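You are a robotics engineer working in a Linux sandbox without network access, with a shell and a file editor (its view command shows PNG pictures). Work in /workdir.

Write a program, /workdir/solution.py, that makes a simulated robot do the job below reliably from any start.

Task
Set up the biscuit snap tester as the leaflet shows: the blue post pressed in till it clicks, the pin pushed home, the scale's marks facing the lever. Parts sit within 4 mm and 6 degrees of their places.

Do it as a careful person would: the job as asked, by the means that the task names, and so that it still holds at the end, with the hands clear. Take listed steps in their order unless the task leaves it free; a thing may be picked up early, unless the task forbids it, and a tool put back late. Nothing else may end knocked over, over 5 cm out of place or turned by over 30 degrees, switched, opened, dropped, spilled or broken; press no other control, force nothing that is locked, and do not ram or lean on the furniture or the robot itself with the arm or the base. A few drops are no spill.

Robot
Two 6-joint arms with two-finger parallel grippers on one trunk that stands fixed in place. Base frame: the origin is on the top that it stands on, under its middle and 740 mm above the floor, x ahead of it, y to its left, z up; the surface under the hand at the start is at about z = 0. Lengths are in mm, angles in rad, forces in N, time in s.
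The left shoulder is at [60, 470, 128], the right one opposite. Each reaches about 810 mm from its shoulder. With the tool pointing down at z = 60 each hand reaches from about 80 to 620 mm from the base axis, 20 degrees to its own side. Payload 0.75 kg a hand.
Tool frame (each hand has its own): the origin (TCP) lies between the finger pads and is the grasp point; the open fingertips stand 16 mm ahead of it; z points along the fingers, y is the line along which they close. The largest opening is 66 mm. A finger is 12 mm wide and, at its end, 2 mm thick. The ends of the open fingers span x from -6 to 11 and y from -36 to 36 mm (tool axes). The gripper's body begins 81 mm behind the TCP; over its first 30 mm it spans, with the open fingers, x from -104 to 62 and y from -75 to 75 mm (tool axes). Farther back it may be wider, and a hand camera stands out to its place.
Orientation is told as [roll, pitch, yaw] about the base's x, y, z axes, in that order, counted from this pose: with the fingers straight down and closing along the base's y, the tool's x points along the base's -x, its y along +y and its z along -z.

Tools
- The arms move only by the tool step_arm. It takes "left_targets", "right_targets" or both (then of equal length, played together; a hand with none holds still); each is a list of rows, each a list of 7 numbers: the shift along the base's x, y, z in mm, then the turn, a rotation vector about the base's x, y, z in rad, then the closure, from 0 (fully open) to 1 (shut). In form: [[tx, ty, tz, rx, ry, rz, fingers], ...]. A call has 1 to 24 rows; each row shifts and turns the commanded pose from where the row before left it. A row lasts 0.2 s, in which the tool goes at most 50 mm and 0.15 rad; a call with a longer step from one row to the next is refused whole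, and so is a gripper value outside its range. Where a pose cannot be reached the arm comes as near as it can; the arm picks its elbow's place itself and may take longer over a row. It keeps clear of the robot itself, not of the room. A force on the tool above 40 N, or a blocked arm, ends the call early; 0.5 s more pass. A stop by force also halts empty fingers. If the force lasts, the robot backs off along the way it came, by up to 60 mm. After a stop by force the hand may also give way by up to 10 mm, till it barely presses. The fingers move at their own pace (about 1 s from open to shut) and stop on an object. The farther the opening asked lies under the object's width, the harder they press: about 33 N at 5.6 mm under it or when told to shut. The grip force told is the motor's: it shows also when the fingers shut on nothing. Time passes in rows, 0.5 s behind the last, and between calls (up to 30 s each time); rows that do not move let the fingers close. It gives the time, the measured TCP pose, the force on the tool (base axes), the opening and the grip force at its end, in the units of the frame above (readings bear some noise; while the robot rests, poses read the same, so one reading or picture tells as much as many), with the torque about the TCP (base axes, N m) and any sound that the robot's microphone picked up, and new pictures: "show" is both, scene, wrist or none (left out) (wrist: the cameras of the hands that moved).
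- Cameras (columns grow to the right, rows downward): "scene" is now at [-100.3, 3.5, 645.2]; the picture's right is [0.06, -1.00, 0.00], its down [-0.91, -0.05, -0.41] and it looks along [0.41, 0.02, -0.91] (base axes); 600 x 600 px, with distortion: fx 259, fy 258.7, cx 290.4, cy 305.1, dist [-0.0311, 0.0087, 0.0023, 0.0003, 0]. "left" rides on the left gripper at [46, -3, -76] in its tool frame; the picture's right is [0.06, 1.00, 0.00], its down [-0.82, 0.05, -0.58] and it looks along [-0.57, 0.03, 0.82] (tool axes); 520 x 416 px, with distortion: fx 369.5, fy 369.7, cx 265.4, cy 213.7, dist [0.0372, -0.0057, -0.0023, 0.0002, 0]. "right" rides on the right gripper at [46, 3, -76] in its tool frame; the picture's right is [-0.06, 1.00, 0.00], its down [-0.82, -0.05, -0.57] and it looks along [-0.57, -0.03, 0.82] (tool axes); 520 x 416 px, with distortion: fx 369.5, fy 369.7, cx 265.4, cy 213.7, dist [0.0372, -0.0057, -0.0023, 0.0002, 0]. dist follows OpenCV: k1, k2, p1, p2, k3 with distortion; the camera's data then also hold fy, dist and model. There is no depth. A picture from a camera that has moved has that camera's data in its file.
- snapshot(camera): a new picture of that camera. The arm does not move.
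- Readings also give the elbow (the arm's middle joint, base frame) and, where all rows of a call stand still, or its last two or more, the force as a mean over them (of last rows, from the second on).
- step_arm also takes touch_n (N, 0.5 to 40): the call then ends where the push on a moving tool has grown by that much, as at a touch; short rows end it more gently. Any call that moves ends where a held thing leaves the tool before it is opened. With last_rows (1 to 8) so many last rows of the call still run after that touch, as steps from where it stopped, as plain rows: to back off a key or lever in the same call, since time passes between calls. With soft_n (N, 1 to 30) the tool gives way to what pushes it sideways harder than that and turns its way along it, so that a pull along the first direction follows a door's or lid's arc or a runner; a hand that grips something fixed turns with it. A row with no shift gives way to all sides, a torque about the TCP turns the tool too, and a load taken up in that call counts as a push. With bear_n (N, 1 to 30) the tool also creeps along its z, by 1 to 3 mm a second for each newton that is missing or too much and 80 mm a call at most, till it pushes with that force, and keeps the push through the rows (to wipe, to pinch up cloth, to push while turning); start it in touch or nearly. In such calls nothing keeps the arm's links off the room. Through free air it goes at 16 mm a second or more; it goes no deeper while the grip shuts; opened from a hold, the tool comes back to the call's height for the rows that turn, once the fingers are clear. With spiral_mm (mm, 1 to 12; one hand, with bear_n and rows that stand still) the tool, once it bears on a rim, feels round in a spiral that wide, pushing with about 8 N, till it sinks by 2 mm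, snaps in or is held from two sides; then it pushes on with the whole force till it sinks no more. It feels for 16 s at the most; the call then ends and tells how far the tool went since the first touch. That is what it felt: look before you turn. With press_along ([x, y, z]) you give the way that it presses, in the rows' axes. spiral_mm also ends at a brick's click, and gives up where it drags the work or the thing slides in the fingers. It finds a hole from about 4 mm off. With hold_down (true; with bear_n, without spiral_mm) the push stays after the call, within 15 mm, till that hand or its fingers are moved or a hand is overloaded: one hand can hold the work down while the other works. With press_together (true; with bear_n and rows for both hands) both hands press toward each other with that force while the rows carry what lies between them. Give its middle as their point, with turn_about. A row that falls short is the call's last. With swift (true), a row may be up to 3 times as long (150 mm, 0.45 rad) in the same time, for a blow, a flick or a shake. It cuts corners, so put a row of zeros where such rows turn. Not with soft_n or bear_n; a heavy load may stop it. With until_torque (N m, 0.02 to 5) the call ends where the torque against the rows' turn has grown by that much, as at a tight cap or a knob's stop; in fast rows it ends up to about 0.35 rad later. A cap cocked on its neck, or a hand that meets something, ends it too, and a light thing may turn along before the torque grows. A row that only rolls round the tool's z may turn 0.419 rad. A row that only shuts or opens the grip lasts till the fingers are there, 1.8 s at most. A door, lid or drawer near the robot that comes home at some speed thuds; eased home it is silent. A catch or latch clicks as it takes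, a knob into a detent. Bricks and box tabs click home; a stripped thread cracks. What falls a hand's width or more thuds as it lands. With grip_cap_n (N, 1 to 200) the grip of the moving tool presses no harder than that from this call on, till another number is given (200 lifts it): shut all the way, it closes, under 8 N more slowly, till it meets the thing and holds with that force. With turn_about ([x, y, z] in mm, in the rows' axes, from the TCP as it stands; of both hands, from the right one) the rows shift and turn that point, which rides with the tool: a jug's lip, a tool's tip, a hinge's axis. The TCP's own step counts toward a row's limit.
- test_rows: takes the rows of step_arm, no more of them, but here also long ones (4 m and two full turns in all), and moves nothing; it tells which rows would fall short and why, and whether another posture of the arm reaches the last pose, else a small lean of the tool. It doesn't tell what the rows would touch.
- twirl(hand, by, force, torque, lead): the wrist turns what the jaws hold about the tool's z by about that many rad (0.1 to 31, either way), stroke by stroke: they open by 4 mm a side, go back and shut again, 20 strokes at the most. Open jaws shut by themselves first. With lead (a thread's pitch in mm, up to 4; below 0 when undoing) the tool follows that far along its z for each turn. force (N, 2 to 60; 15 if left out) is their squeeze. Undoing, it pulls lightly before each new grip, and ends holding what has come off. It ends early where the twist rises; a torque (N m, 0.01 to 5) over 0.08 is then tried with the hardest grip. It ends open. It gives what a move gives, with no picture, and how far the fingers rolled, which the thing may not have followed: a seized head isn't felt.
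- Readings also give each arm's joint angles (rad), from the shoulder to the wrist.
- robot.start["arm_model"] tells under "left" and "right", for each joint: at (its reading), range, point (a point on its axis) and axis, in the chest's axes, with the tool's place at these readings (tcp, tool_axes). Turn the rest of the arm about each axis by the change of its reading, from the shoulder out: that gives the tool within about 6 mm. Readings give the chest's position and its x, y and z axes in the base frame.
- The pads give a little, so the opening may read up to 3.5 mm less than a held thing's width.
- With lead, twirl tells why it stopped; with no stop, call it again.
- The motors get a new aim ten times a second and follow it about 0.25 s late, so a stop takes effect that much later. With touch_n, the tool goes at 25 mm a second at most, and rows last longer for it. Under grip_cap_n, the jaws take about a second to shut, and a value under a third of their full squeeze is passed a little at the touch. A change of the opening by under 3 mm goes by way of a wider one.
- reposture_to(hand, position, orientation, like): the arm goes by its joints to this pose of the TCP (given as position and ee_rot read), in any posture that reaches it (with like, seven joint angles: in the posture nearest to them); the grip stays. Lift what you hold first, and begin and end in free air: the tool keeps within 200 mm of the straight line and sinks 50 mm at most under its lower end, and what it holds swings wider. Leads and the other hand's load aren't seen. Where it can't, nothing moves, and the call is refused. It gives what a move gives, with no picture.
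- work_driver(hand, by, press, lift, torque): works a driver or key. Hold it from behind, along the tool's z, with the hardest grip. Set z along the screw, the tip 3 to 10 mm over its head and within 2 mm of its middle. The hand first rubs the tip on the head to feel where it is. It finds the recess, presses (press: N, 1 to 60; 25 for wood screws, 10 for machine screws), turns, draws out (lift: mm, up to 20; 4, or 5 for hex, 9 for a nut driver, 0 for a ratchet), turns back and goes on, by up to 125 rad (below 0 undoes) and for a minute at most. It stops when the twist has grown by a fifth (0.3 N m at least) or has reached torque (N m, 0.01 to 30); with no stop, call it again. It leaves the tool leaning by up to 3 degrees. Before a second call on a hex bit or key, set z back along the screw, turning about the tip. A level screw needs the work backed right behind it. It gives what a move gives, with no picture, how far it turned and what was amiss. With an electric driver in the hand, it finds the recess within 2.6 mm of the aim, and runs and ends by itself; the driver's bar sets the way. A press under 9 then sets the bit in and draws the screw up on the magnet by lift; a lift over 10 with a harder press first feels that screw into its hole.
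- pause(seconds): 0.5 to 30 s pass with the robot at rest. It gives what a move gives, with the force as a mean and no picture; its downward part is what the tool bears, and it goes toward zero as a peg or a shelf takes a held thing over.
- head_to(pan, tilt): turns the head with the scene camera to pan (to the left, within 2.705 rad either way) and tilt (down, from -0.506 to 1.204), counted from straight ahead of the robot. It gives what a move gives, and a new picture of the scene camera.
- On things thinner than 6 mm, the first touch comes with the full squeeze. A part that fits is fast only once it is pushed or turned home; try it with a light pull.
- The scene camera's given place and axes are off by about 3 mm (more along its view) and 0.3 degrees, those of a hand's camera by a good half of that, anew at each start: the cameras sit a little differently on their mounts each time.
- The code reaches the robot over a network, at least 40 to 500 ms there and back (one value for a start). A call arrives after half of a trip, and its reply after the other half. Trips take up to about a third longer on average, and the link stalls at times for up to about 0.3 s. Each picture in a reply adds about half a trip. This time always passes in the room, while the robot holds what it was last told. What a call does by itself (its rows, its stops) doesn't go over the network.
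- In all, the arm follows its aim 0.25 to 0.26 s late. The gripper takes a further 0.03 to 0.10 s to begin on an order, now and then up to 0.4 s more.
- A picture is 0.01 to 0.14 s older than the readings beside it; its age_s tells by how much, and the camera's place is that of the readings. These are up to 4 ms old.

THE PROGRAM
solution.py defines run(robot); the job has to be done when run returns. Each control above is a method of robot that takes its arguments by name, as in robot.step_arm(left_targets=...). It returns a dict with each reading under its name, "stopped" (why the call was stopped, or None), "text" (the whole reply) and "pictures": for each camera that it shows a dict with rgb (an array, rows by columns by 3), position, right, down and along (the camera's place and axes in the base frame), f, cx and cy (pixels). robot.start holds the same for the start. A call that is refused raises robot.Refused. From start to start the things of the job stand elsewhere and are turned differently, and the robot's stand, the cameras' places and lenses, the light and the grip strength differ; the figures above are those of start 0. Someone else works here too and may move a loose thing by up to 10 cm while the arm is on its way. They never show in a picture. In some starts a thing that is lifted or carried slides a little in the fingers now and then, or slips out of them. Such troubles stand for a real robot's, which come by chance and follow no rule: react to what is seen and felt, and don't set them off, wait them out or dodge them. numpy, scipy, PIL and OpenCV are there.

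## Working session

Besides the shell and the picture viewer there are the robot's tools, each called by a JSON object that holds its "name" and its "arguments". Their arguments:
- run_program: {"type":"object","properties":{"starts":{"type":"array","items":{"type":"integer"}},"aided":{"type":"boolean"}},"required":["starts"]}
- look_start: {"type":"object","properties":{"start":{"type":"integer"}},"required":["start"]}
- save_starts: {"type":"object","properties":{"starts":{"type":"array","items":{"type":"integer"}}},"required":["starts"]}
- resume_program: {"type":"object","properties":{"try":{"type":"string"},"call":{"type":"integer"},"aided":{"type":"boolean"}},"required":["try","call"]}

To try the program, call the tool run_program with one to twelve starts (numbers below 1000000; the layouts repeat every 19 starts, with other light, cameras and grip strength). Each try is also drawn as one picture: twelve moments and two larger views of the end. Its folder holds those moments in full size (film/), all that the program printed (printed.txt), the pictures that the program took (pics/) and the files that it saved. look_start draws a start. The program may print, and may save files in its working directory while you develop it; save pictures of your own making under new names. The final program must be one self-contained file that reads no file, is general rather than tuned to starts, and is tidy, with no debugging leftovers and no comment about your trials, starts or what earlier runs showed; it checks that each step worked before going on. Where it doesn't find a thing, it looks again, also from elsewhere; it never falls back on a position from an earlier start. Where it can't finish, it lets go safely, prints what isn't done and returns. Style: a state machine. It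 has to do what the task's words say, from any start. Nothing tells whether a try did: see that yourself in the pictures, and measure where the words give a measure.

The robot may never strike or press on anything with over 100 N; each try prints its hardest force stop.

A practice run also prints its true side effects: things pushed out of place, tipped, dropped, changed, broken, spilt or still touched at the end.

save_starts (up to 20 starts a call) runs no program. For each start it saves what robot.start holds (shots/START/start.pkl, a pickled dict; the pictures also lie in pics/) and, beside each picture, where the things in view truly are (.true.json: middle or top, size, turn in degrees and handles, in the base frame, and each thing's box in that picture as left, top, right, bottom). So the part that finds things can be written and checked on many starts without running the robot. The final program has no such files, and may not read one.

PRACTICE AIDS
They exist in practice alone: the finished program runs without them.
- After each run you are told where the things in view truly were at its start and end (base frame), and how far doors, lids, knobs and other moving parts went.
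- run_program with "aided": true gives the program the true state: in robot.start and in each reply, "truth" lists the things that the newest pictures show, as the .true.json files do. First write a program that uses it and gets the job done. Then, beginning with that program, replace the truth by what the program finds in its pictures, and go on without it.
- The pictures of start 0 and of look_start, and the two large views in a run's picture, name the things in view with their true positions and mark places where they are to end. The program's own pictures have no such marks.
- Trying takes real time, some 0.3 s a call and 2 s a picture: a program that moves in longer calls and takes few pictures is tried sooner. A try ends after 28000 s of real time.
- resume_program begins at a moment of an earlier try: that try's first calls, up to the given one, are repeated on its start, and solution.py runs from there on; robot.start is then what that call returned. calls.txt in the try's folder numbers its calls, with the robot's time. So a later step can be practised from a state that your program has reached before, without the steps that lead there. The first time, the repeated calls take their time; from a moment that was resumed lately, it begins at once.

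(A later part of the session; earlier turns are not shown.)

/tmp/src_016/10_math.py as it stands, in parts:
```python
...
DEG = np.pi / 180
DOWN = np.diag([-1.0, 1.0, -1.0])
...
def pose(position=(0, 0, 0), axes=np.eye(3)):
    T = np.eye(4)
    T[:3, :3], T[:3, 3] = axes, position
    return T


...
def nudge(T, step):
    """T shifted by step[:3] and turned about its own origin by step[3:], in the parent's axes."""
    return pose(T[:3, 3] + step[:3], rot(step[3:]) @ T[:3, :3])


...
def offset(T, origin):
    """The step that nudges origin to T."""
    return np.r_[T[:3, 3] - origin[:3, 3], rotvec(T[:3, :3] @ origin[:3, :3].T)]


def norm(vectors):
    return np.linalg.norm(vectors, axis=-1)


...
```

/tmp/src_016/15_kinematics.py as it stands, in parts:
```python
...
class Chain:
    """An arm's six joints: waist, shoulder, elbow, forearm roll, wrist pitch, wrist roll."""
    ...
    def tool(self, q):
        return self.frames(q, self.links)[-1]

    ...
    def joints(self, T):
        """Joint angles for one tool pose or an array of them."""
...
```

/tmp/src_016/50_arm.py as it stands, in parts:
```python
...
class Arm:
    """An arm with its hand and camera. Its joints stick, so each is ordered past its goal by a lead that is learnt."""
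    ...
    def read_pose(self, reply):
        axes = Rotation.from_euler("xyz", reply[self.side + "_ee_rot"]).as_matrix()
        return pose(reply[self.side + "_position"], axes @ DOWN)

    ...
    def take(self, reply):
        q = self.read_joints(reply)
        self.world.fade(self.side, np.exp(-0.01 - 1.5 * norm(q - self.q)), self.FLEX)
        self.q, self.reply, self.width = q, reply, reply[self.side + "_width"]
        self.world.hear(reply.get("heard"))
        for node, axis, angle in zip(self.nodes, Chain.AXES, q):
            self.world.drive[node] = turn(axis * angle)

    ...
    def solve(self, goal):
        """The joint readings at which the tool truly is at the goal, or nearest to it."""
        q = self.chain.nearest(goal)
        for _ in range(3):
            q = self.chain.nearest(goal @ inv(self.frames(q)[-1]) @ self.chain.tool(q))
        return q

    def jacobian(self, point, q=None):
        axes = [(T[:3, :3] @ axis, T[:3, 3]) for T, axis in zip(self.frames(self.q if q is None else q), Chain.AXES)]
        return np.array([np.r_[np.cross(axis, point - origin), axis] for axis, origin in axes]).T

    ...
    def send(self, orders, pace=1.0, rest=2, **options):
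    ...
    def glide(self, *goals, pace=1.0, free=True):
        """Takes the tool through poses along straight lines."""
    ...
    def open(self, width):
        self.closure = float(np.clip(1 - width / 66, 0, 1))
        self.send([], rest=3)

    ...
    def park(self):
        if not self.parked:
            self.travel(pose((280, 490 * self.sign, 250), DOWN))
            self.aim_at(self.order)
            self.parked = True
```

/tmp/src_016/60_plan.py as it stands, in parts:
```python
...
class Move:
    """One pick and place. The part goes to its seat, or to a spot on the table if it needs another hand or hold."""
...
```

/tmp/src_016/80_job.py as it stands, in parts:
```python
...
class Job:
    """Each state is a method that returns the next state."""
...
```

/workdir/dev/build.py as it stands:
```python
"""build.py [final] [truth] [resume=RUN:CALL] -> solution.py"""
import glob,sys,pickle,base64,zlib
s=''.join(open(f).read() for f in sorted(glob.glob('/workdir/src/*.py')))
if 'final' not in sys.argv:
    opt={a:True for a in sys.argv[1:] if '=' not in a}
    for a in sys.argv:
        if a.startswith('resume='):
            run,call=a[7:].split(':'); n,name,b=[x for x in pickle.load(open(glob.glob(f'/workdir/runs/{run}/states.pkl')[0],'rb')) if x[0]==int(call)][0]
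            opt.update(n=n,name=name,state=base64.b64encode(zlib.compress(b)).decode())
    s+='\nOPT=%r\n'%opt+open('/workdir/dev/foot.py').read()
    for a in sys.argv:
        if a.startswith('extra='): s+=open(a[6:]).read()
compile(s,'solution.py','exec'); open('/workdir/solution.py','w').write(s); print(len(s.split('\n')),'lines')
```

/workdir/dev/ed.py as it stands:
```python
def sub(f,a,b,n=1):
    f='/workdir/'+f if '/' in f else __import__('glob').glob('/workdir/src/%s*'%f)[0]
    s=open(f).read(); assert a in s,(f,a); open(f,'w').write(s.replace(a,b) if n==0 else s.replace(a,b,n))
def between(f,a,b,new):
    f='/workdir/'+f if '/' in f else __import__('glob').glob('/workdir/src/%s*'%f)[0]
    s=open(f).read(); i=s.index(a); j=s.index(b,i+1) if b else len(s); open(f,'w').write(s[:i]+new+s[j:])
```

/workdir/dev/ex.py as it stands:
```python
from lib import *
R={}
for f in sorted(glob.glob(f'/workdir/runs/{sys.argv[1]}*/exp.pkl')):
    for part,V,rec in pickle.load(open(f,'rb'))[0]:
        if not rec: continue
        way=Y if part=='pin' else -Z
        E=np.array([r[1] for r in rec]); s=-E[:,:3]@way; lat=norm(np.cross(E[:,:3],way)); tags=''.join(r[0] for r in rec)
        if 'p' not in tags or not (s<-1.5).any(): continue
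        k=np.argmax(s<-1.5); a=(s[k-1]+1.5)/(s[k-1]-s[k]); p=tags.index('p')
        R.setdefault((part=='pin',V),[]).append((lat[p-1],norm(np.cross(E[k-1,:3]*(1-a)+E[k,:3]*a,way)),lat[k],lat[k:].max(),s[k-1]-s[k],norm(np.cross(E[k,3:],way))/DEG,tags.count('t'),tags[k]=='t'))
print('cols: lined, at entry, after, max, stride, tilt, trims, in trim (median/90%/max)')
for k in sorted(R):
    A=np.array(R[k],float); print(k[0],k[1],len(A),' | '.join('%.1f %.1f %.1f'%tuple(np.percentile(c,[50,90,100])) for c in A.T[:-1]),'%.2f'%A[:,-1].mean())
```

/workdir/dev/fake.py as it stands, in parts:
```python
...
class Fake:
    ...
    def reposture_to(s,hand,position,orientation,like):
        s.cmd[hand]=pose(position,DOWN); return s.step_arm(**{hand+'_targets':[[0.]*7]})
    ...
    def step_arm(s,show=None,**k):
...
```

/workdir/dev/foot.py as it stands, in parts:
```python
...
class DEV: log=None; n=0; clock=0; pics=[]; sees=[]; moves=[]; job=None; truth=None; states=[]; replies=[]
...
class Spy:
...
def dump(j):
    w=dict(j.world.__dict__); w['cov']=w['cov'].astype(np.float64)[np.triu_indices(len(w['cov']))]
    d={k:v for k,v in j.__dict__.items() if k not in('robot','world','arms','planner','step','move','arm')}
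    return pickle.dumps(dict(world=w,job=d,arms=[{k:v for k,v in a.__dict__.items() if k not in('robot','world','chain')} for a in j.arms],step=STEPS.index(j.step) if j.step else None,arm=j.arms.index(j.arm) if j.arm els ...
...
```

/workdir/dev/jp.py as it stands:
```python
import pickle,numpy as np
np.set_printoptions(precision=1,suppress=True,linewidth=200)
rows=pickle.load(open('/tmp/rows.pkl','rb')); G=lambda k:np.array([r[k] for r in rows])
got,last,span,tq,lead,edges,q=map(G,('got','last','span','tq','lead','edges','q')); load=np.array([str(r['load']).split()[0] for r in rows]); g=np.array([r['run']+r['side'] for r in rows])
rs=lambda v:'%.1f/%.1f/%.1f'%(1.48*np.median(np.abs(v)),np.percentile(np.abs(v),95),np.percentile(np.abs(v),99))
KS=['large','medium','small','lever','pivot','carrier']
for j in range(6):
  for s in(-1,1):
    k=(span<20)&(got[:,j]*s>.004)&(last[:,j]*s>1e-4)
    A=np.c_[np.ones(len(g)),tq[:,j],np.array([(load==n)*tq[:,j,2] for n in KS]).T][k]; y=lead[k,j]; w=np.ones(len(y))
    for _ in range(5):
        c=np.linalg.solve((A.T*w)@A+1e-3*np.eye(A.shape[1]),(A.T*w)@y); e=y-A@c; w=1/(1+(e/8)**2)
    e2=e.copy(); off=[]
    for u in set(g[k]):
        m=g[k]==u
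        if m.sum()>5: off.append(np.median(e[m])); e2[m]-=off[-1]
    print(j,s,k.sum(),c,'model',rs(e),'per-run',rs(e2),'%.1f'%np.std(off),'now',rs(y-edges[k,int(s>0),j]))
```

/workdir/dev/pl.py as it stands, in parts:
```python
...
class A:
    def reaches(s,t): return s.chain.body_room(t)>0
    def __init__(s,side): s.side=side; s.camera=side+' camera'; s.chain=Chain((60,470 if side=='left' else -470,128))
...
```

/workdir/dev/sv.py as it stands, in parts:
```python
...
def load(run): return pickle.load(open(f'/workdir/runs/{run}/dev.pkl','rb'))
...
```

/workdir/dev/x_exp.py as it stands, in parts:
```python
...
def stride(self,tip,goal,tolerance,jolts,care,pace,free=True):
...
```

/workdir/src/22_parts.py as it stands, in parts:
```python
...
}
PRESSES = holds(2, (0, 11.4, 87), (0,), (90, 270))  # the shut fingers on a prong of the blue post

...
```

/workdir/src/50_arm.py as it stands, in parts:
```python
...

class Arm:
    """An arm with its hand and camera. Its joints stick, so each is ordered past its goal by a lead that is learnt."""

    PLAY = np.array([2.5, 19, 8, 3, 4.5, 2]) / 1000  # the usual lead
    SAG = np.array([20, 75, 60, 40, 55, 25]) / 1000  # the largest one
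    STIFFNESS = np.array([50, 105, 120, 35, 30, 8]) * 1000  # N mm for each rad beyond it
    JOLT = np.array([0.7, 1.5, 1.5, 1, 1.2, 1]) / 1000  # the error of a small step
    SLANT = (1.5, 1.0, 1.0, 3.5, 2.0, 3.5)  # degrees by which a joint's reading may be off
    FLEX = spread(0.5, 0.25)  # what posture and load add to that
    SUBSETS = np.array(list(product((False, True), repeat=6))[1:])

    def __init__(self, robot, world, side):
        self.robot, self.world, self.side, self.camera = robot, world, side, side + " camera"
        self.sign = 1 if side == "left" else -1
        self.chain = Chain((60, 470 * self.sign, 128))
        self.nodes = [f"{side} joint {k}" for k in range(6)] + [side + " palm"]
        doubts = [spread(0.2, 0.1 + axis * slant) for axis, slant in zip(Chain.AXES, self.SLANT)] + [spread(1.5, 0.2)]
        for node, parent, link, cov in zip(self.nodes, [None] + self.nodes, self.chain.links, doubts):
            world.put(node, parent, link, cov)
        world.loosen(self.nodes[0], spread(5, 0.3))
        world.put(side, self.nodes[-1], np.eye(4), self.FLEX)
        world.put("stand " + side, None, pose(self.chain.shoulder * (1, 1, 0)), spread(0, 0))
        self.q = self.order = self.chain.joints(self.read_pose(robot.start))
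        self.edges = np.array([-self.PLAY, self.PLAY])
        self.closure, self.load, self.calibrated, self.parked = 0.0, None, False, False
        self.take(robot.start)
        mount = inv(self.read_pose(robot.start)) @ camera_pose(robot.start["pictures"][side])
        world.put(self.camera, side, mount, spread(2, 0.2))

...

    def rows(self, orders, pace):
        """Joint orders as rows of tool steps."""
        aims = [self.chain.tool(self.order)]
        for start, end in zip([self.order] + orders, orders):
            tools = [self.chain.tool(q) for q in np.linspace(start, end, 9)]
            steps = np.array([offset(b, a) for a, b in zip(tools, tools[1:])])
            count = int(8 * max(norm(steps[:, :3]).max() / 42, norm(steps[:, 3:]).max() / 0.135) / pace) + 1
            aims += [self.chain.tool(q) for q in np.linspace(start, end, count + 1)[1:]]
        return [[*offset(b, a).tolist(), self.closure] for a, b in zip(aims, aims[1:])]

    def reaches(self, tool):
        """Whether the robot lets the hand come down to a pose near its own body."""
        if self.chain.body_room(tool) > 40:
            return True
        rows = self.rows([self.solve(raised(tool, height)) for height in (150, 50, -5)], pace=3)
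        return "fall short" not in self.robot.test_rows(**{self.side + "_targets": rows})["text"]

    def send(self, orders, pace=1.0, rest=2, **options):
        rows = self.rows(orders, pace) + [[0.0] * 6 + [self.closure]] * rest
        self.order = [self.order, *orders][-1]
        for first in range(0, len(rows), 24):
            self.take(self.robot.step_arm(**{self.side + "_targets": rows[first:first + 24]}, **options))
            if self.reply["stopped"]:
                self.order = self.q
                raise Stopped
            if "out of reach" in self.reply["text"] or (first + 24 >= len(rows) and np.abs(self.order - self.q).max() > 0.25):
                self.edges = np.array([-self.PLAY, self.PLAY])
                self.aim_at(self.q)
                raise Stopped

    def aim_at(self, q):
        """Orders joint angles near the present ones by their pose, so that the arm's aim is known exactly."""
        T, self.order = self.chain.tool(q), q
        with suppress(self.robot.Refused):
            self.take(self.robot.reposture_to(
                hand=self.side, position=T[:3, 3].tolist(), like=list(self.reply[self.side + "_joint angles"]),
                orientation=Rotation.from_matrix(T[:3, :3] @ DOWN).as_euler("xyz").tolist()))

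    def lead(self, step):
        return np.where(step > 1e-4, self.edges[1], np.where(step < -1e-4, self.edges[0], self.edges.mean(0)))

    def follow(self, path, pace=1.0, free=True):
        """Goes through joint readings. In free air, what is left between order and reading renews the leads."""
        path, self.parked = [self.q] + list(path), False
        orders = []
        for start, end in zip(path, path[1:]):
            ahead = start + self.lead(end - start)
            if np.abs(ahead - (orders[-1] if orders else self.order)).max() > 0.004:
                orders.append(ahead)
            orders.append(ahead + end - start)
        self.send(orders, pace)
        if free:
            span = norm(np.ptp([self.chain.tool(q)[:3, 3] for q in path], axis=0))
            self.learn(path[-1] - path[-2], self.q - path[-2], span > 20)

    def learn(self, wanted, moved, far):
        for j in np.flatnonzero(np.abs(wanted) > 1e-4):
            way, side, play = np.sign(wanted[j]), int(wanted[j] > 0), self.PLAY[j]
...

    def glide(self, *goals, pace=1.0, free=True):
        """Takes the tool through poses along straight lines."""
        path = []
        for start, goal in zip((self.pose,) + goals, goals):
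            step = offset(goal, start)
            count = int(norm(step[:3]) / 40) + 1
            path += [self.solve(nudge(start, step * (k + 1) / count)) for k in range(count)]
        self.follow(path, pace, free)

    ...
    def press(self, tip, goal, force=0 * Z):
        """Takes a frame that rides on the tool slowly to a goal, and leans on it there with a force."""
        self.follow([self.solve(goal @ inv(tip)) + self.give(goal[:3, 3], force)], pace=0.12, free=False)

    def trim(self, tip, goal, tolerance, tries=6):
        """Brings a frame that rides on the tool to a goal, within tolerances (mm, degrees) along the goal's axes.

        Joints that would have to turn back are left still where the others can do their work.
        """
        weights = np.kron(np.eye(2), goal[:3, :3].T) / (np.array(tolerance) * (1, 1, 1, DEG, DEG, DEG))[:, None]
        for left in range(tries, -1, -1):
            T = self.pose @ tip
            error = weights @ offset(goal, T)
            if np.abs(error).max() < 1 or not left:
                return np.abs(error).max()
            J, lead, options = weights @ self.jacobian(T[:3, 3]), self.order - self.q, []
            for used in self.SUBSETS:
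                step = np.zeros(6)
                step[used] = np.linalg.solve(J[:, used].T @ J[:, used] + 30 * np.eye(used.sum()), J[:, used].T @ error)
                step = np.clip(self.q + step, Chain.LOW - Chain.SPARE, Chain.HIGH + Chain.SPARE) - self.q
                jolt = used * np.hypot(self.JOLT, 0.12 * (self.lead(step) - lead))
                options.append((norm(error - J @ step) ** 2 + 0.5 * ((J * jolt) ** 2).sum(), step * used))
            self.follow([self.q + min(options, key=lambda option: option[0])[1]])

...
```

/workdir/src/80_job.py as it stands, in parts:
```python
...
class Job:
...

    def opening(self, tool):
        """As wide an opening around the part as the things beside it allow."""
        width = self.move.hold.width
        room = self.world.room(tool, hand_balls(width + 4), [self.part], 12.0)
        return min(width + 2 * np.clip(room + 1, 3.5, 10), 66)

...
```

```bash
cd /workdir/dev && cat > jq.py <<'E'
import pickle,numpy as np
np.set_printoptions(precision=2,suppress=True,linewidth=200)
rows=pickle.load(open('/tmp/rows.pkl','rb')); G=lambda k:np.array([r[k] for r in rows])
got,last,span,tq,lead,edges,q,n=map(G,('got','last','span','tq','lead','edges','q','n')); g=np.array([r['run']+r['side'] for r in rows])
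E=np.full(lead.shape,np.nan)
for j in range(6):
  for s in(-1,1):
    k=(span<20)&(got[:,j]*s>.003)&(last[:,j]*s>1e-4)
    A=np.c_[np.ones(len(g)),tq[:,j]][k]; y=lead[k,j]; E[k,j]=y-A@np.linalg.lstsq(A,y,rcond=None)[0]
if __name__=='__main__':
  B=np.r_[0,1,2,3,4,6,8,10,12,14,17,20,24,28,32,40,50,70,100,300,3000]
  print(B)
  for j in range(6):
    for same in(1,-1):
      P=[]
      for u in set(g):
        k=np.flatnonzero((g==u)&np.isfinite(E[:,j])); a,b=np.triu_indices(len(k),1); a,b=k[a],k[b]; m=np.sign(last[a,j]*last[b,j])==same
        P.append(np.c_[1e3*np.abs(q[a,j]-q[b,j]),np.clip(E[a,j],-12,12)*np.clip(E[b,j],-12,12)][m])
      P=np.concatenate(P); i=np.digitize(P[:,0],B)-1; v=np.nanmean(np.clip(E[:,j],-12,12)**2)
      print(j,same,np.array([P[i==t,1].mean()/v for t in range(len(B)-1)]))
  C=np.array([[np.nanmean(E[:,a]*E[:,b])/np.sqrt(np.nanmean(E[:,a]**2+0*E[:,b])*np.nanmean(E[:,b]**2+0*E[:,a])) for a in range(6)] for b in range(6)]); print(C)
E
python3 jq.py
```

```text
[   0    1    2    3    4    6    8   10   12   14   17   20   24   28   32   40   50   70  100  300 3000]
0 1 [0.34 0.27 0.37 0.28 0.25 0.21 0.2  0.17 0.21 0.21 0.22 0.2  0.21 0.25 0.24 0.29 0.2  0.58 0.26 0.31]
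0 -1 [0.16 0.16 0.22 0.27 0.25 0.14 0.1  0.12 0.07 0.11 0.1  0.1  0.13 0.17 0.06 0.11 0.   0.32 0.15 0.08]
1 1 [0.54 0.38 0.4  0.59 0.62 0.49 0.59 0.54 0.46 0.51 0.47 0.44 0.27 0.2  0.21 0.15 0.25 0.28 0.24 0.1 ]
1 -1 [ 0.18 -0.35 -0.11 -0.13 -0.06 -0.14 -0.02 -0.12 -0.2  -0.11 -0.15 -0.06 -0.09 -0.12 -0.11 -0.08  0.07  0.05  0.06 -0.09]
2 1 [0.32 0.32 0.37 0.31 0.39 0.37 0.37 0.3  0.33 0.35 0.23 0.27 0.25 0.23 0.24 0.23 0.22 0.32 0.15 0.14]
2 -1 [ 0.08 -0.03  0.06  0.    0.05  0.15  0.09 -0.01  0.04 -0.    0.07  0.07  0.07 -0.08 -0.03  0.12  0.09  0.03  0.15  0.03]
3 1 [ 0.25  0.23  0.19  0.22  0.22  0.16  0.17  0.1   0.09  0.05  0.14  0.12  0.14  0.18  0.12  0.12  0.09  0.11  0.04 -0.08]
3 -1 [ 0.17  0.18  0.18  0.2   0.21  0.17  0.13  0.19  0.19  0.11  0.15  0.18  0.15  0.14  0.07  0.1   0.09  0.03  0.07 -0.02]
4 1 [0.21 0.31 0.23 0.26 0.29 0.27 0.27 0.3  0.24 0.29 0.25 0.26 0.25 0.25 0.25 0.22 0.18 0.15 0.14 0.16]
4 -1 [ 0.07  0.18  0.03  0.05  0.12  0.02  0.09  0.06 -0.01  0.02  0.03  0.05  0.05 -0.06  0.09  0.11  0.05  0.06 -0.15  0.12]
5 1 [0.24 0.26 0.21 0.25 0.21 0.2  0.21 0.21 0.21 0.17 0.16 0.16 0.18 0.15 0.17 0.16 0.13 0.1  0.18 0.13]
5 -1 [0.22 0.15 0.18 0.23 0.24 0.24 0.25 0.18 0.19 0.19 0.23 0.22 0.17 0.24 0.22 0.19 0.16 0.07 0.16 0.12]
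[[ 1.   -0.91 -0.02 -0.48  0.06  0.33]
 [-0.91  1.   -0.56  0.02  0.27 -0.12]
 [-0.02 -0.56  1.    0.04 -1.    0.77]
 [-0.48  0.02  0.04  1.   -0.14 -0.26]
 [ 0.06  0.27 -1.   -0.14  1.   -0.71]
 [ 0.33 -0.12  0.77 -0.26 -0.71  1.  ]]
```

```bash
cd /workdir/dev && cat > jr.py <<'E'
from jq import *
E=np.full(lead.shape,np.nan)
for j in range(6):
  for s in(-1,1):
    k=(span<20)&(got[:,j]*s>.003)&(last[:,j]*s>1e-4)&(np.abs(lead).max(1)<90)
    A=np.c_[np.ones(len(g)),tq[:,j]][k]; y=lead[k,j]; e=y-A@np.linalg.lstsq(A,y,rcond=None)[0]
    for u in set(g[k]): m=g[k]==u; e[m]-=e[m].sum()/(m.sum()+3)
    E[k,j]=np.clip(e,-14,14)
print(np.array([[np.nanmean(E[:,a]*E[:,b])/np.sqrt(np.nanmean(E[:,a]**2+0*E[:,b])*np.nanmean(E[:,b]**2+0*E[:,a])) for a in range(6)] for b in range(6)]))
for lag in(1,2,3,5): print('lag',lag,np.nanmean(E[lag:]*E[:-lag],0)/np.nanmean(E**2,0))
for j in range(6):
    w=np.abs(last[:,j])*1e3; s=np.sign(last[:,j]); B=[0,3,6,10,15,22,35,200]
    print(j,'bias',np.array([np.nanmean((E[:,j]*s)[(w>a)&(w<=b)]) for a,b in zip(B,B[1:])]),'sd',np.array([np.nanstd((E[:,j]*s)[(w>a)&(w<=b)]) for a,b in zip(B,B[1:])]))
    h=np.histogram((E[:,j]*s)[w>12],np.arange(-12,13,2))[0]; print('   hist',h)
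print('elbow sd by q',[np.nanstd(E[(q[:,2]>a)&(q[:,2]<b),2]).round(1) for a,b in((.4,.7),(.7,1),(1,1.3),(1.3,1.6),(1.6,2),(2,3))])
# periodicity in the order or the reading
o=q+lead/1e3
for j in range(6):
  for nm,x in(('q',q),('o',o)):
    P=np.arange(1.5,60,.005)/1e3; P=1/np.linspace(1/.08,1/.002,6000); S=np.zeros(len(P)); N=0
    for u in set(g):
        k=(g==u)&np.isfinite(E[:,j])&(np.abs(last[:,j])>.008)
        if k.sum()>10: S+=np.abs(np.exp(2j*np.pi*x[k,j]/P[:,None])@E[k,j])**2/(E[k,j]**2).sum(); N+=1
    i=np.argsort(-S)[:3]; print(j,nm,P[i]*1e3,S[i]/N)
E
python3 jr.py 2>&1 | grep -v Warn
```

```text
[[ 1.    0.01  0.02 -0.48  0.    0.65]
 [ 0.01  1.   -0.71  0.05  0.36 -0.05]
 [ 0.02 -0.71  1.   -0.08 -0.81  0.06]
 [-0.48  0.05 -0.08  1.    0.02 -0.54]
 [ 0.    0.36 -0.81  0.02  1.   -0.05]
 [ 0.65 -0.05  0.06 -0.54 -0.05  1.  ]]
lag 1 [0.41 0.44 0.34 0.2  0.32 0.23]
lag 2 [0.35 0.34 0.37 0.21 0.24 0.2 ]
lag 3 [0.23 0.17 0.24 0.13 0.17 0.15]
lag 5 [0.15 0.09 0.13 0.05 0.11 0.14]
0 bias [-1.14 -0.29  0.4   0.43  0.33  0.    0.24] sd [1.93 2.18 2.28 2.29 2.49 2.15 2.29]
   hist [  0   1   4  17  65 231 248  81  27   9   3   0]
1 bias [-1.21 -0.67 -0.32  0.07  0.35  0.31  0.35] sd [2.88 2.65 2.87 3.   3.08 3.69 3.72]
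   hist [  3   9  18  56 157 296 275 164  81  30   9   5]
2 bias [-2.51 -1.68 -0.87  0.15  0.62  0.79  0.75] sd [4.16 4.77 4.84 4.92 5.11 5.3  5.34]
   hist [ 14  30  80 114 181 254 292 236 146 104  56  27]
3 bias [-1.34 -0.47  0.44  0.99  0.96  0.66  0.57] sd [1.98 2.4  2.64 2.79 2.79 2.95 2.72]
   hist [  0   0   2  32  88 190 199 139  69  24   3   1]
4 bias [-2.39 -1.06 -0.56  0.11  0.87  0.94  0.73] sd [3.59 3.78 3.89 4.43 4.12 4.27 4.5 ]
   hist [ 12  32  61 135 273 343 385 319 225 143  55  16]
5 bias [-2.6  -1.05 -0.09  0.77  1.1   0.86  0.8 ] sd [3.08 3.   3.43 3.57 3.51 3.52 3.44]
   hist [  1   8  25  84 209 310 377 306 171  77  29   8]
elbow sd by q [np.float64(9.6), np.float64(6.0), np.float64(5.7), np.float64(4.2), np.float64(3.9), np.float64(3.1)]
0 q [ 2.56 72.89  2.56] [1.63 1.61 1.61]
0 o [19.63 19.6  19.66] [1.58 1.57 1.57]
1 q [2.16 2.16 2.07] [1.52 1.52 1.51]
1 o [17.07 17.05 17.1 ] [1.45 1.44 1.43]
2 q [2.61 2.61 2.61] [1.56 1.53 1.53]
2 o [3.21 3.21 2.42] [1.42 1.4  1.4 ]
3 q [4.04 4.04 4.03] [1.47 1.47 1.46]
3 o [2.82 2.82 2.82] [1.47 1.47 1.46]
4 q [2.04 2.04 2.04] [1.49 1.49 1.48]
4 o [4.85 6.04 4.85] [1.38 1.38 1.38]
5 q [3.58 2.01 8.23] [1.59 1.54 1.5 ]
5 o [3. 3. 3.] [1.48 1.48 1.45]
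```

```bash
cd /workdir
cat > dev/x_noise.py <<'E'
def run(robot):
    DEV.log=open('log.txt','w'); j=DEV.job=Job(Spy(robot)); j.move=Move(None,None,np.eye(4),0); out=[]
    for a in j.arms: a.park()
    arm=j.arms[0]; q0=arm.q.copy(); d=np.array([1,-1,-1,1,1.5,1.5]); d=d/norm(arm.jacobian(arm.pose[:3,3])[:3]@d)
    try:
        for rows,size,calls,rest in((1,8,12,2),(8,1,12,2),(22,.36,12,2),(1,8,12,0),(1,.3,30,2),(1,1,25,2),(1,3,20,2),(4,.25,25,2),(1,8,12,12)):
            o=q0-45*d; arm.send([o-25*d]); arm.send([o],pace=.2); rec=[]
            for _ in range(calls):
                arm.send([o+d*size*(k+1) for k in range(rows)],rest=rest); o=arm.order
                rec.append((o,arm.q,offset(arm.read_pose(arm.reply),arm.chain.tool(o))))
            out.append((rows,size,rest,rec))
    except Exception: traceback.print_exc(file=sys.stdout)
    pickle.dump(out,open('exp.pkl','wb'))
E
python3 dev/build.py extra=dev/x_noise.py && python3 dev/fake.py 11
```

```text
2222 lines
```

{"name": "run_program", "arguments": {"starts": [11,12], "aided": true}}

```text
start 11: the program ran to its end; ended at 328 s after 182 calls; force stops 0; side effects: none; picture: runs/018_start11/film.png
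truly, at the start (base frame, mm): tester base middle [250.0, -30.0, 10.0], turned 180.0 degrees; guide post middle [337.0, 297.0, 43.0], turned -121.0 degrees; biscuit support middle [91.0, 97.0, 23.0], turned 3.0 degrees; biscuit support middle [525.0, 444.0, 23.0], turned 149.0 degrees; crumb cup middle [391.0, 467.0, 14.0], turned 12.0 degrees; scale plate middle [203.0, 300.0, 50.0], turned -80.0 degrees; finger biscuit middle [248.0, 424.0, 19.0], turned -91.0 degrees; lever arm middle [456.0, -324.0, 37.0], turned -92.0 degrees; pivot pin middle [393.0, -253.0, 34.0], turned -92.0 degrees; weight carrier middle [227.0, -228.0, 30.0], turned -8.0 degrees; large weight middle [51.0, -148.0, 6.0], turned 110.0 degrees; medium weight middle [325.0, -175.0, 6.0], turned 150.0 degrees; small weight middle [247.0, 116.0, 5.0], turned -126.0 degrees; pivot post middle [328.0, 196.0, 44.0], turned 11.0 degrees; leaflet middle [587.0, 90.0, 133.0], turned -98.0 degrees; biscuit rest middle [248.0, 424.0, 7.0], turned -91.0 degrees
truly, at the end (base frame, mm): tester base middle [250.0, -30.0, 10.0], turned 180.0 degrees; guide post middle [337.0, 297.0, 43.0], turned -121.0 degrees; biscuit support middle [91.0, 97.0, 23.0], turned 3.0 degrees; biscuit support middle [525.0, 444.0, 23.0], turned 149.0 degrees; crumb cup middle [391.0, 467.0, 14.0], turned 12.0 degrees; scale plate middle [203.0, 300.0, 50.0], turned -80.0 degrees; finger biscuit middle [248.0, 424.0, 19.0], turned -91.0 degrees; lever arm middle [456.0, -324.0, 37.0], turned -92.0 degrees; pivot pin middle [393.0, -253.0, 34.0], turned -92.0 degrees; weight carrier middle [227.0, -228.0, 30.0], turned -8.0 degrees; large weight middle [51.0, -148.0, 6.0], turned 110.0 degrees; medium weight middle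 [325.0, -175.0, 6.0], turned 150.0 degrees; small weight middle [247.0, 116.0, 5.0], turned -126.0 degrees; pivot post middle [328.0, 196.0, 44.0], turned 11.0 degrees; biscuit rest middle [248.0, 424.0, 7.0], turned -91.0 degrees; lever holder middle [421.0, -319.0, 20.0], turned -92.0 degrees

start 12: the program ran to its end; ended at 355 s after 182 calls; force stops 0; side effects: none; picture: runs/018_start12/film.png
truly, at the start (base frame, mm): tester base middle [178.0, -11.0, 10.0], turned 93.0 degrees; guide post middle [375.0, 320.0, 43.0], turned -112.0 degrees; biscuit support middle [348.0, 261.0, 23.0], turned 119.0 degrees; biscuit support middle [206.0, 249.0, 23.0], turned -8.0 degrees; crumb cup middle [99.0, 304.0, 14.0], turned -173.0 degrees; scale plate middle [400.0, 500.0, 50.0], turned 123.0 degrees; finger biscuit middle [351.0, 386.0, 19.0], turned -89.0 degrees; lever arm middle [306.0, -353.0, 37.0], turned -80.0 degrees; pivot pin middle [230.0, -296.0, 34.0], turned -80.0 degrees; weight carrier middle [196.0, -385.0, 28.0], turned 51.0 degrees; large weight middle [319.0, 2.0, 6.0], turned 145.0 degrees; medium weight middle [292.0, -127.0, 6.0], turned -101.0 degrees; small weight middle [353.0, -121.0, 5.0], turned -136.0 degrees; pivot post middle [215.0, 331.0, 44.0], turned 45.0 degrees; biscuit rest middle [351.0, 386.0, 7.0], turned -89.0 degrees; leaflet middle [570.0, -42.0, 133.0], turned -87.0 degrees
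truly, at the end (base frame, mm): tester base middle [178.0, -11.0, 10.0], turned 93.0 degrees; guide post middle [375.0, 320.0, 43.0], turned -112.0 degrees; biscuit support middle [348.0, 261.0, 23.0], turned 119.0 degrees; biscuit support middle [206.0, 249.0, 23.0], turned -8.0 degrees; crumb cup middle [99.0, 304.0, 14.0], turned -173.0 degrees; scale plate middle [400.0, 500.0, 50.0], turned 123.0 degrees; finger biscuit middle [351.0, 386.0, 19.0], turned -89.0 degrees; lever arm middle [306.0, -353.0, 37.0], turned -80.0 degrees; pivot pin middle [230.0, -296.0, 34.0], turned -80.0 degrees; weight carrier middle [196.0, -385.0, 28.0], turned 51.0 degrees; large weight middle [319.0, 2.0, 6.0], turned 145.0 degrees; medium weight middle [292.0, -127.0, 6.0], turned -101.0 degrees; small weight middle [353.0, -121.0, 5.0], turned -136.0 degrees; pivot post middle [215.0, 331.0, 44.0], turned 45.0 degrees; lever holder middle [271.0, -356.0, 20.0], turned -80.0 degrees; biscuit rest middle [351.0, 386.0, 7.0], turned -89.0 degrees
```

```bash
cd /workdir/dev && cat > nz.py <<'E'
from lib import *
np.set_printoptions(precision=1)
for f in sorted(glob.glob(f'/workdir/runs/{sys.argv[1]}*/exp.pkl')):
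    for rows,size,rest,rec in pickle.load(open(f,'rb')):
        L=np.array([1e3*(r[0]-r[1]) for r in rec])[2:]; C=np.array([r[2] for r in rec])[2:]*(1,1,1,1e3,1e3,1e3)
        print(rows,size,rest,'lead',L.mean(0),'dsd',np.diff(L,axis=0).std(0)/1.41,'cart',np.diff(C,axis=0).std(0)/1.41)
D=pickle.load(open(f,'rb'))
for i in map(int,sys.argv[2:]):
    print(D[i][:3]); print(np.array([1e3*(r[1]-D[i][3][0][1]) for r in D[i][3]]).T.round().astype(int))
E
python3 nz.py 018 4 5 7
```

```text
1 8 2 lead [  1.4 -20.5 -17.1   4.    4.2   1.7] dsd [2.6 1.7 1.7 2.1 1.8 3.3] cart [0.3 0.4 0.3 2.3 1.5 2.8]
8 1 2 lead [ -2.  -19.5 -22.4   4.4   9.1  -0. ] dsd [1.8 1.5 1.1 2.9 2.  2.3] cart [0.5 0.6 0.5 2.9 1.8 2. ]
22 0.36 2 lead [ -0.  -25.7   0.8   3.4  -8.3  -1.6] dsd [2.  1.5 1.9 2.7 2.1 4. ] cart [0.6 0.5 0.4 3.1 1.3 3. ]
1 8 0 lead [ -6.3 -22.2  10.4   4.  -21.2 -11.4] dsd [2.8 2.3 2.  2.3 1.9 4.3] cart [0.4 0.5 0.5 2.6 2.1 3.2]
1 0.3 2 lead [ -6.4 -17.7  12.5   2.6 -23.6  -9.9] dsd [1.  0.3 0.3 0.9 0.6 1.4] cart [0.1 0.3 0.1 0.8 0.6 0.9]
1 1 2 lead [-11.3 -20.5   5.3   3.4 -21.  -14.5] dsd [1.2 1.2 0.6 1.6 1.2 2.4] cart [0.3 0.4 0.3 1.5 1.6 1.8]
1 3 2 lead [-10.6 -20.6   2.4   4.6 -17.1 -14.9] dsd [1.5 1.9 1.2 2.4 1.2 2.8] cart [0.4 0.4 0.4 2.4 1.5 2.4]
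4 0.25 2 lead [ -4.2 -13.7   3.5   4.8 -22.8  -4. ] dsd [1.4 1.1 0.3 1.5 1.4 1.7] cart [0.3 0.5 0.2 1.6 1.8 1.3]
1 8 12 lead [  6.3 -14.9   9.1   3.5 -28.8   4.8] dsd [2.9 1.2 2.1 1.2 1.6 2.4] cart [0.3 0.5 0.5 1.5 1.3 2.5]
1 8 2 lead [  0.9 -19.5 -15.3   1.7   5.7   3.1] dsd [2.1 1.8 1.5 2.5 2.2 4.5] cart [0.3 0.4 0.5 2.5 1.7 2.8]
8 1 2 lead [ -3.9 -20.1 -21.1   4.5  11.5  -1.9] dsd [3.2 1.7 2.  1.8 1.7 4.3] cart [0.4 0.6 0.3 1.6 1.8 2. ]
22 0.36 2 lead [ -2.3 -25.8   1.9   5.4  -6.5  -2.6] dsd [2.8 1.7 1.2 3.2 1.5 4. ] cart [0.5 0.6 0.4 3.  1.5 2.5]
1 8 0 lead [ -5.7 -26.1  12.8   5.8 -17.5  -9.5] dsd [1.8 1.9 2.4 1.6 2.2 3.6] cart [0.2 0.3 0.5 2.1 2.3 2.4]
1 0.3 2 lead [-11.9 -19.7  11.8   5.8 -20.3 -13.4] dsd [0.7 0.2 0.3 1.  0.6 0.8] cart [0.1 0.2 0.1 0.9 0.7 0.5]
1 1 2 lead [-12.5 -20.8   5.3   5.9 -17.6 -12.1] dsd [1.2 0.9 0.5 1.9 1.1 1.6] cart [0.2 0.5 0.2 2.  1.1 1.1]
1 3 2 lead [-16.1 -22.7   4.5   7.3 -15.8 -17.2] dsd [2.  1.7 1.5 1.7 1.5 1.7] cart [0.3 0.4 0.5 1.7 2.4 2.6]
4 0.25 2 lead [ -5.  -16.2   3.9   6.  -21.1  -3. ] dsd [1.  1.4 0.6 1.7 1.3 1.1] cart [0.3 0.3 0.3 1.8 1.6 1. ]
1 8 12 lead [  3.9 -11.8   4.4   5.8 -23.3   4.4] dsd [2.9 2.2 1.6 2.2 2.3 2.1] cart [0.4 0.3 0.6 2.1 3.5 3.1]
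(1, 0.3, 2)
[[  0  -1  -1  -1   1   1   3   4   5   5   8   8   8   8  10  11  11  10  10  10  10  10  11  12  12  15  15  15  15  18]
 [  0   0  -1  -1  -2  -2  -2  -3  -3  -4  -4  -4  -4  -5  -6  -6  -6  -7  -7  -7  -8  -8  -9  -9  -9 -10 -10 -11 -11 -11]
 [  0  -1  -3  -4  -5  -6  -7  -8  -9  -9 -10 -11 -12 -12 -12 -13 -13 -13 -14 -14 -15 -16 -16 -16 -17 -18 -18 -19 -18 -19]
 [  0   1   1   1   1   1   1   1   1   1   1   1   1   1   1   1   1   8   8   8   8   8   8   8   8   8   8   8   8   8]
 [  0   0   2   2   3   3   5   6   8   8  10  10  10  10  10  12  12  13  15  16  15  16  16  16  18  19  19  20  19  22]
 [  0   0   0   0   2   2   4   4   6   6   9   9   9   9  11  11  11  13  12  12  12  12  12  12  12  16  16  16  16  18]]
(1, 1, 2)
[[  0   2   0   1   4   6  12  12  12  12  13  17  17  17  18  19  23  23  24  26  27  27  28  29  35]
 [  0  -1  -3  -4  -4  -5  -6  -6 -10 -11 -15 -15 -16 -16 -17 -17 -20 -21 -22 -24 -24 -29 -30 -31 -31]
 [  0  -1  -2  -3  -4  -7 -10 -11 -13 -14 -14 -16 -17 -18 -19 -21 -23 -23 -25 -26 -28 -28 -30 -31 -33]
 [  0   0   7   8   8   7   7   8  14  14  14  21  21  21  22  21  29  29  28  29  28  36  36  36  36]
 [  0   1   2   3   4   9  13  14  16  16  18  25  26  28  30  32  34  34  35  38  38  39  40  42  45]
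 [  0   2   3   7  11  13  19  19  20  20  20  26  27  26  30  31  35  35  36  37  37  41  47  48  54]]
(4, 0.25, 2)
[[  0  -1  -1  -1  -2  -1   2   2   2   2   3   4   2   2   4   7  11  11  10  10  12  13  14  15  15]
 [  0  -4  -5  -9  -9 -10 -10 -14 -15 -19 -20 -21 -22 -23 -23 -30 -30 -34 -35 -36 -37 -37 -38 -44 -44]
 [  0  -2  -3  -4  -7  -7 -10 -11 -13 -13 -15 -18 -21 -23 -25 -25 -26 -27 -28 -29 -30 -32 -33 -35 -35]
 [  0   8   7   7   8   9   9  14  15  15  16  16  23  23  23  22  23  23  30  30  31  30  31  37  37]
 [  0   1   3   7  10  12  15  17  17  21  26  26  33  34  36  37  38  40  43  45  47  54  54  55  58]
 [  0   2   2   2   2   5   9  10   9   9   9  10  12  12  16  19  23  23  24  26  30  32  31  33  33]]
```

```bash
cd /workdir/dev && cat > nz2.py <<'E'
from lib import *
np.set_printoptions(precision=1)
class A: pass
a=A(); a.chain=Chain((60,470,128)); a.closure=0
for f in sorted(glob.glob(f'/workdir/runs/018*/exp.pkl')):
  for rows,size,rest,rec in pickle.load(open(f,'rb')):
    err=np.zeros(6)
    for r0,r1 in zip(rec[2:],rec[3:]):
        a.order=r0[0]; R=np.array(Arm.rows(a,list(np.linspace(r0[0],r1[0],rows+1)[1:]),1))[:,:6]
        err+=np.r_[(R[:,:3].round(1)-R[:,:3]).sum(0),1e3*(R[:,3:].round(4)-R[:,3:]).sum(0)]
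    C=np.array([r[2] for r in rec])[2:]*(1,1,1,1e3,1e3,1e3); sl=np.polyfit(np.linspace(0,1,len(C)),C,1)[0]
    print(rows,size,'pred',err,'seen',sl,'mean',C.mean(0))
E
python3 nz2.py; grep -n "" ../runs/018_start11/calls.txt | sed -n '40,41p' | cut -c1-500
```

```text
1 8 pred [ 0.  -0.   0.   0.1  0.1 -0. ] seen [ 1.6  1.2  2.  -4.2 -3.9  0.9] mean [ 0.7 -1.  -9.5 -7.9 32.9  0.4]
8 1 pred [-0.1  0.4 -1.6  0.6 -0.  -0. ] seen [ 1.   1.  -0.7 -3.3 -4.  -1.6] mean [  0.6  -0.4 -10.8  -7.8  32.2   1.9]
22 0.36 pred [-0.4  1.9  7.9 -6.6  1.4  0.6] seen [ 0.3  2.3  8.7 -6.8 -2.2 -0.2] mean [ 1.6 -0.5 -5.3 -7.1 32.8 -1.4]
1 8 pred [ 0.  -0.   0.   0.1  0.1 -0. ] seen [ 2.2  0.2  1.4 -5.2 -4.6  0.6] mean [ 0.3  0.6 -1.6 -7.9 32.9 -4.8]
1 0.3 pred [-0.5  0.6 -0.6 -0.4  0.9 -1.1] seen [ 0.8  0.9  0.4 -2.7 -9.4 -7.2] mean [-0.4  0.9 -0.2 -4.6 28.3 -4.6]
1 1 pred [-0.1  0.2 -0.8 -0.2 -0.   0. ] seen [ 0.4 -0.1  0.5 -5.3 -7.8 -5.1] mean [-1.1  1.8 -2.9 -5.8 35.6 -3.9]
1 3 pred [ 0.   0.   0.1  0.  -0.  -0.1] seen [ 0.2  0.5  0.9 -5.3 -6.1 -3. ] mean [-0.8  1.4 -3.8 -8.  34.4 -4.4]
4 0.25 pred [-2.3 -4.2  1.4  1.3 -1.4  0. ] seen [-2.1 -3.7  1.4  2.9 -0.2  5.4] mean [-2.5 -0.1 -1.9 -6.7 32.7 -0.1]
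1 8 pred [ 0.  -0.   0.   0.1  0.1 -0. ] seen [ 1.9 -0.8  1.4 -2.5 -7.   1.7] mean [-2.  -2.3 -0.4 -7.5 34.1 -1.3]
1 8 pred [ 0.  -0.  -0.  -0.1 -0.1 -0. ] seen [ 0.8  1.5  1.3 -2.7 -5.2 -1.3] mean [ 1.1 -0.4 -8.7 -5.1 29.   2.4]
8 1 pred [ 0.   0.4 -1.7  0.9  0.   0.1] seen [ 1.2  0.4 -0.2 -6.2 -5.3 -2.4] mean [  1.3   0.1 -10.6  -7.8  29.2   1.4]
22 0.36 pred [-0.4  1.9  7.8 -5.2  1.2  0.7] seen [ 0.9  1.6  9.1 -8.  -2.1 -2.5] mean [ 2.1 -0.4 -5.  -9.  29.9 -0.1]
1 8 pred [ 0.  -0.  -0.  -0.1 -0.1 -0. ] seen [ 2.1 -0.2  2.2  1.1 -2.2 -0.5] mean [ 2.   0.3 -1.7 -9.7 30.4 -3.3]
1 0.3 pred [-0.6  0.6 -0.6 -0.3  0.8 -1. ] seen [ 0.5  0.8  1.   0.1 -0.9  5.7] mean [ 0.3  1.6 -0.8 -7.8 27.1 -2. ]
1 1 pred [-0.1  0.2 -0.8  0.2 -0.1  0. ] seen [ 0.6  0.2 -0.6  1.8 -0.1  3.6] mean [-0.4  1.7 -3.  -7.9 32.5  0.1]
1 3 pred [ 0.  0.  0.  0.  0. -0.] seen [ 1.5  1.1  0.5 -3.  -3.5 -0.9] mean [  0.    2.1  -3.6 -10.2  33.3  -1.3]
4 0.25 pred [-2.3 -4.2  1.4 -1.2 -1.7 -0.1] seen [-1.6 -3.4  2.6 -0.9 -3.  -1.8] mean [-1.8 -0.2 -2.3 -7.6 32.9  1.9]
1 8 pred [ 0.  -0.  -0.  -0.1 -0.1 -0. ] seen [ 0.8  1.1  0.6 -2.6 -1.9 -0.8] mean [-2.1 -2.3 -1.2 -9.1 30.3  0.7]
40:40 95.4 s step_arm
41:41 100.8 s step_arm
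```

```bash
cd /workdir
cat > /tmp/e1.py <<'E'
import sys; sys.path.insert(0,'/workdir/dev')
from ed import *
between('50','    """An arm with its hand','    STIFFNESS','''    """An arm with its hand and camera. Its joints sag and stick, so each is ordered past its goal by a lead."""

    # The leads (mrad) for turning back and forth: a fixed share, and one for each metre of lever of elbow, wrist and tool.
    LEADS = np.array([[(-2.4, -12, -6, -1.8, -3, -2.5), (0, -43, 0, 0, 0, 0), (0, -32, -30, 0, 0, 0), (0, -17, 4, -50, -35, 0)],
                      [(2.4, 8, 6, 1.8, 3.5, 2.5), (0, -3, 0, 0, 0, 0), (0, -14, -15, 0, 0, 0), (0, -12, -5, -50, -35, 0)]])
''')
sub('50','''        self.q = self.order = self.chain.joints(self.read_pose(robot.start))
        self.edges = np.array([-self.PLAY, self.PLAY])
''','''        self.aim = self.read_pose(robot.start)
        self.q = self.order = self.chain.joints(self.aim)
        self.learnt = np.zeros((2, 6))
''')
between('50','    def rows(self','    def reaches','''    def rows(self, orders, pace):
        """Joint orders as rows of tool steps, rounded as the robot takes them, and the aim that they end in."""
        rows, aim = [], self.aim
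        for start, end in zip([self.order] + orders, orders):
            tools = [self.chain.tool(q) for q in np.linspace(start, end, 9)]
            steps = np.array([offset(b, a) for a, b in zip(tools, tools[1:])])
            count = int(8 * max(norm(steps[:, :3]).max() / 42, norm(steps[:, 3:]).max() / 0.135) / pace) + 1
            for q in np.linspace(start, end, count + 1)[1:]:
                step = offset(self.chain.tool(q), aim)
                step = np.r_[step[:3].round(1), step[3:].round(4)]
                rows.append([*step.tolist(), self.closure])
                aim = nudge(aim, step)
        return rows, aim

''')
sub('50','rows = self.rows([self.solve(raised','rows, _ = self.rows([self.solve(raised')
between('50','    def send(self','    def glide','''    def send(self, orders, pace=1.0, rest=2, **options):
        rows, self.aim = self.rows(orders, pace)
        rows += [[0.0] * 6 + [self.closure]] * rest
        self.order = [self.order, *orders][-1]
        for first in range(0, len(rows), 24):
            self.take(self.robot.step_arm(**{self.side + "_targets": rows[first:first + 24]}, **options))
            if self.reply["stopped"]:
                self.order, self.aim = self.q, self.chain.tool(self.q)
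                raise Stopped
            if "out of reach" in self.reply["text"] or (first + 24 >= len(rows) and np.abs(self.order - self.q).max() > 0.25):
                self.aim_at(self.q)
                raise Stopped

    def aim_at(self, q):
        """Orders joint angles near the present ones by their pose, so that the arm's aim is known exactly."""
        self.order, self.aim = q, self.chain.tool(q)
        with suppress(self.robot.Refused):
            self.take(self.robot.reposture_to(
                hand=self.side, position=self.aim[:3, 3].tolist(), like=list(self.reply[self.side + "_joint angles"]),
                orientation=Rotation.from_matrix(self.aim[:3, :3] @ DOWN).as_euler("xyz").tolist()))

    def leads(self, q):
        """How far the order must be off the readings q for each joint to turn back, and to turn forth."""
        frames = self.frames(q)
        levers = [-self.jacobian(frames[k][:3, 3], q)[2] for k in (2, 3, 6)]
        usual = (self.LEADS * np.r_[np.ones((1, 6)), np.array(levers) / 1000]).sum(1) / 1000
        return usual + self.learnt - WEIGHTS.get(self.load, 0) * levers[2] / self.STIFFNESS

    def follow(self, path, pace=1.0):
        """Goes through joint readings."""
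        path, self.parked = [self.q] + list(path), False
        orders = []
        for start, end in zip(path, path[1:]):
            ahead = start + lead(self.leads(start), end - start)
            if np.abs(ahead - (orders[-1] if orders else self.order)).max() > 0.004:
                orders.append(ahead)
            orders.append(end + lead(self.leads(end), end - start))
        self.send(orders, pace)

    def learn(self, wanted, moved):
        """After a small step in free air, what is left between order and reading renews the leads."""
        misses = np.clip(self.order - self.q - self.leads(self.q), -0.012, 0.012)
        for side, way in enumerate((-1, 1)):
            went = moved * way > np.where(wanted * way > 1e-4, 0.001, 0.004)
            self.learnt[side] += 0.25 * misses[side] * (went | (misses[side] * way > 0))
        self.learnt = np.clip(self.learnt, -0.02, 0.02)

''')
sub('50','def glide(self, *goals, pace=1.0, free=True):','def glide(self, *goals, pace=1.0):')
sub('50','self.follow(path, pace, free)','self.follow(path, pace)')
sub('50','force)], pace=0.12, free=False)','force)], pace=0.12)')
between('50','    def trim(self','    def open','''    def stride(self, tip, goal, tolerance, pace=0.12):
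        """Takes one small step that brings a frame on the tool nearer to a goal, and returns the step that was meant.

        A joint is left still where the others can do its work within the tolerances (mm, degrees) along the goal's axes.
        """
        T, weights, leads, options = self.pose @ tip, weigh(goal, tolerance), self.leads(self.q), []
        error, J = weights @ offset(goal, T), weights @ self.jacobian(T[:3, 3])
        for used in self.SUBSETS:
            step = np.zeros(6)
            step[used] = np.linalg.solve(J[:, used].T @ J[:, used] + 30 * np.eye(used.sum()), J[:, used].T @ error)
            step = used * (np.clip(self.q + step, Chain.LOW - Chain.SPARE, Chain.HIGH + Chain.SPARE) - self.q)
            jolt = used * np.hypot(self.JOLT, 0.08 * (self.q + lead(leads, step) - self.order))
            options.append((norm(error - J @ step) ** 2 + 0.5 * ((J * jolt) ** 2).sum(), step))
        step = min(options, key=lambda option: option[0])[1]
        self.follow([self.q + step], pace)
        return step

    def trim(self, tip, goal, tolerance, tries=6):
        """Whether a frame on the tool comes to a goal in free air, within tolerances."""
        for left in range(tries, -1, -1):
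            there = np.abs(weigh(goal, tolerance) @ offset(goal, self.pose @ tip)).max() < 1
            if there or not left:
                return there
            start = self.q
            wanted = self.stride(tip, goal, tolerance)
            self.learn(wanted, self.q - start)

''')
sub('50','''class Arm:''','''def lead(leads, step):
    """Each joint's lead for a step; one that is to stay still is ordered midway between its two leads."""
    return np.where(step > 1e-4, leads[1], np.where(step < -1e-4, leads[0], leads.mean(0)))


def weigh(goal, tolerance):
    """The matrix that turns an offset into shares of the tolerances (mm, degrees) along a goal's axes."""
    return np.kron(np.eye(2), goal[:3, :3].T) / (np.array(tolerance) * (1, 1, 1, DEG, DEG, DEG))[:, None]


class Arm:''')
sub('22','PRESSES =','WEIGHTS = {"lever": 0.9, "large": 1.0, "medium": 0.5, "small": 0.25}  # N, of the parts that bend an arm\nPRESSES =')
E
cat dev/ed.py; python3 /tmp/e1.py; grep -n "edges\|free=\|PLAY\|\.lead(" src/*.py dev/foot.py dev/fake.py dev/x_exp.py | cut -c1-200
```

```text
def sub(f,a,b,n=1):
    f='/workdir/'+f if '/' in f else __import__('glob').glob('/workdir/src/%s*'%f)[0]
    s=open(f).read(); assert a in s,(f,a); open(f,'w').write(s.replace(a,b) if n==0 else s.replace(a,b,n))
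def between(f,a,b,new):
    f='/workdir/'+f if '/' in f else __import__('glob').glob('/workdir/src/%s*'%f)[0]
    s=open(f).read(); i=s.index(a); j=s.index(b,i+1) if b else len(s); open(f,'w').write(s[:i]+new+s[j:])
src/20_shapes.py:39:        """Points on the edges, each with the normals of its two faces and its fillet."""
src/20_shapes.py:94:    """A thing made of blocks, with the edges that a camera can see of it."""
src/30_vision.py:58:    def edges(self):
src/30_vision.py:60:        if "edges" not in self.maps:
src/30_vision.py:66:            self.maps["edges"] = np.stack([cv2.GaussianBlur(cv2.dilate(v, np.ones((3, 3))), (0, 0), 1.2) for v in layers])
src/30_vision.py:67:        return self.maps["edges"]
src/30_vision.py:83:    """The edges of a shape at the pose T (camera frame) as they should show in a picture."""
src/30_vision.py:141:        """The shift in the plane of two axes (camera frame, mm) that lays the outline best on the edges, and its score."""
src/30_vision.py:154:        score = np.where(picture.within(at, 0), picture.edges()[layer[:, None], v, u] * (0.2 + 0.8 * tint), 0.3)
src/30_vision.py:160:    """A shape laid onto a picture's edges, starting at T and held to a prior pose by its covariance."""
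src/50_arm.py:222:        self.send([self.q + self.edges.mean(0) + self.give(self.pose[:3, 3], force)], rest=0)
src/60_plan.py:52:        """About how many pixels of edges to steer a step by the camera has in view from these tool poses."""
dev/foot.py:57:def _(f,s,path,pace=1.0,free=True,**k):
dev/foot.py:58:    q0,o0,e0=s.q,s.order,s.edges.copy(); f(s,path,pace,free,**k)
dev/foot.py:59:    DEV.moves.append(dict(n=DEV.n,side=s.side,q0=q0,o0=o0,edges=e0,path=np.array(path),q=s.q,o=s.order,free=free,load=s.load,force=s.reply.get(s.side+'_mean force')))
dev/fake.py:21:                json.dumps(row); s.cmd[h]=nudge(s.cmd[h],np.array(row[:6])); q=s.ch[h].joints(s.cmd[h]); s.q[h]=np.clip(s.q[h],q-Arm.PLAY,q+Arm.PLAY); s.r['clock']+=.2
dev/x_exp.py:2:def stride(self,tip,goal,tolerance,jolts,care,pace,free=True):
dev/x_exp.py:10:        jolt = used * np.hypot(jolts, 0.12 * (self.lead(step) - lead))
```

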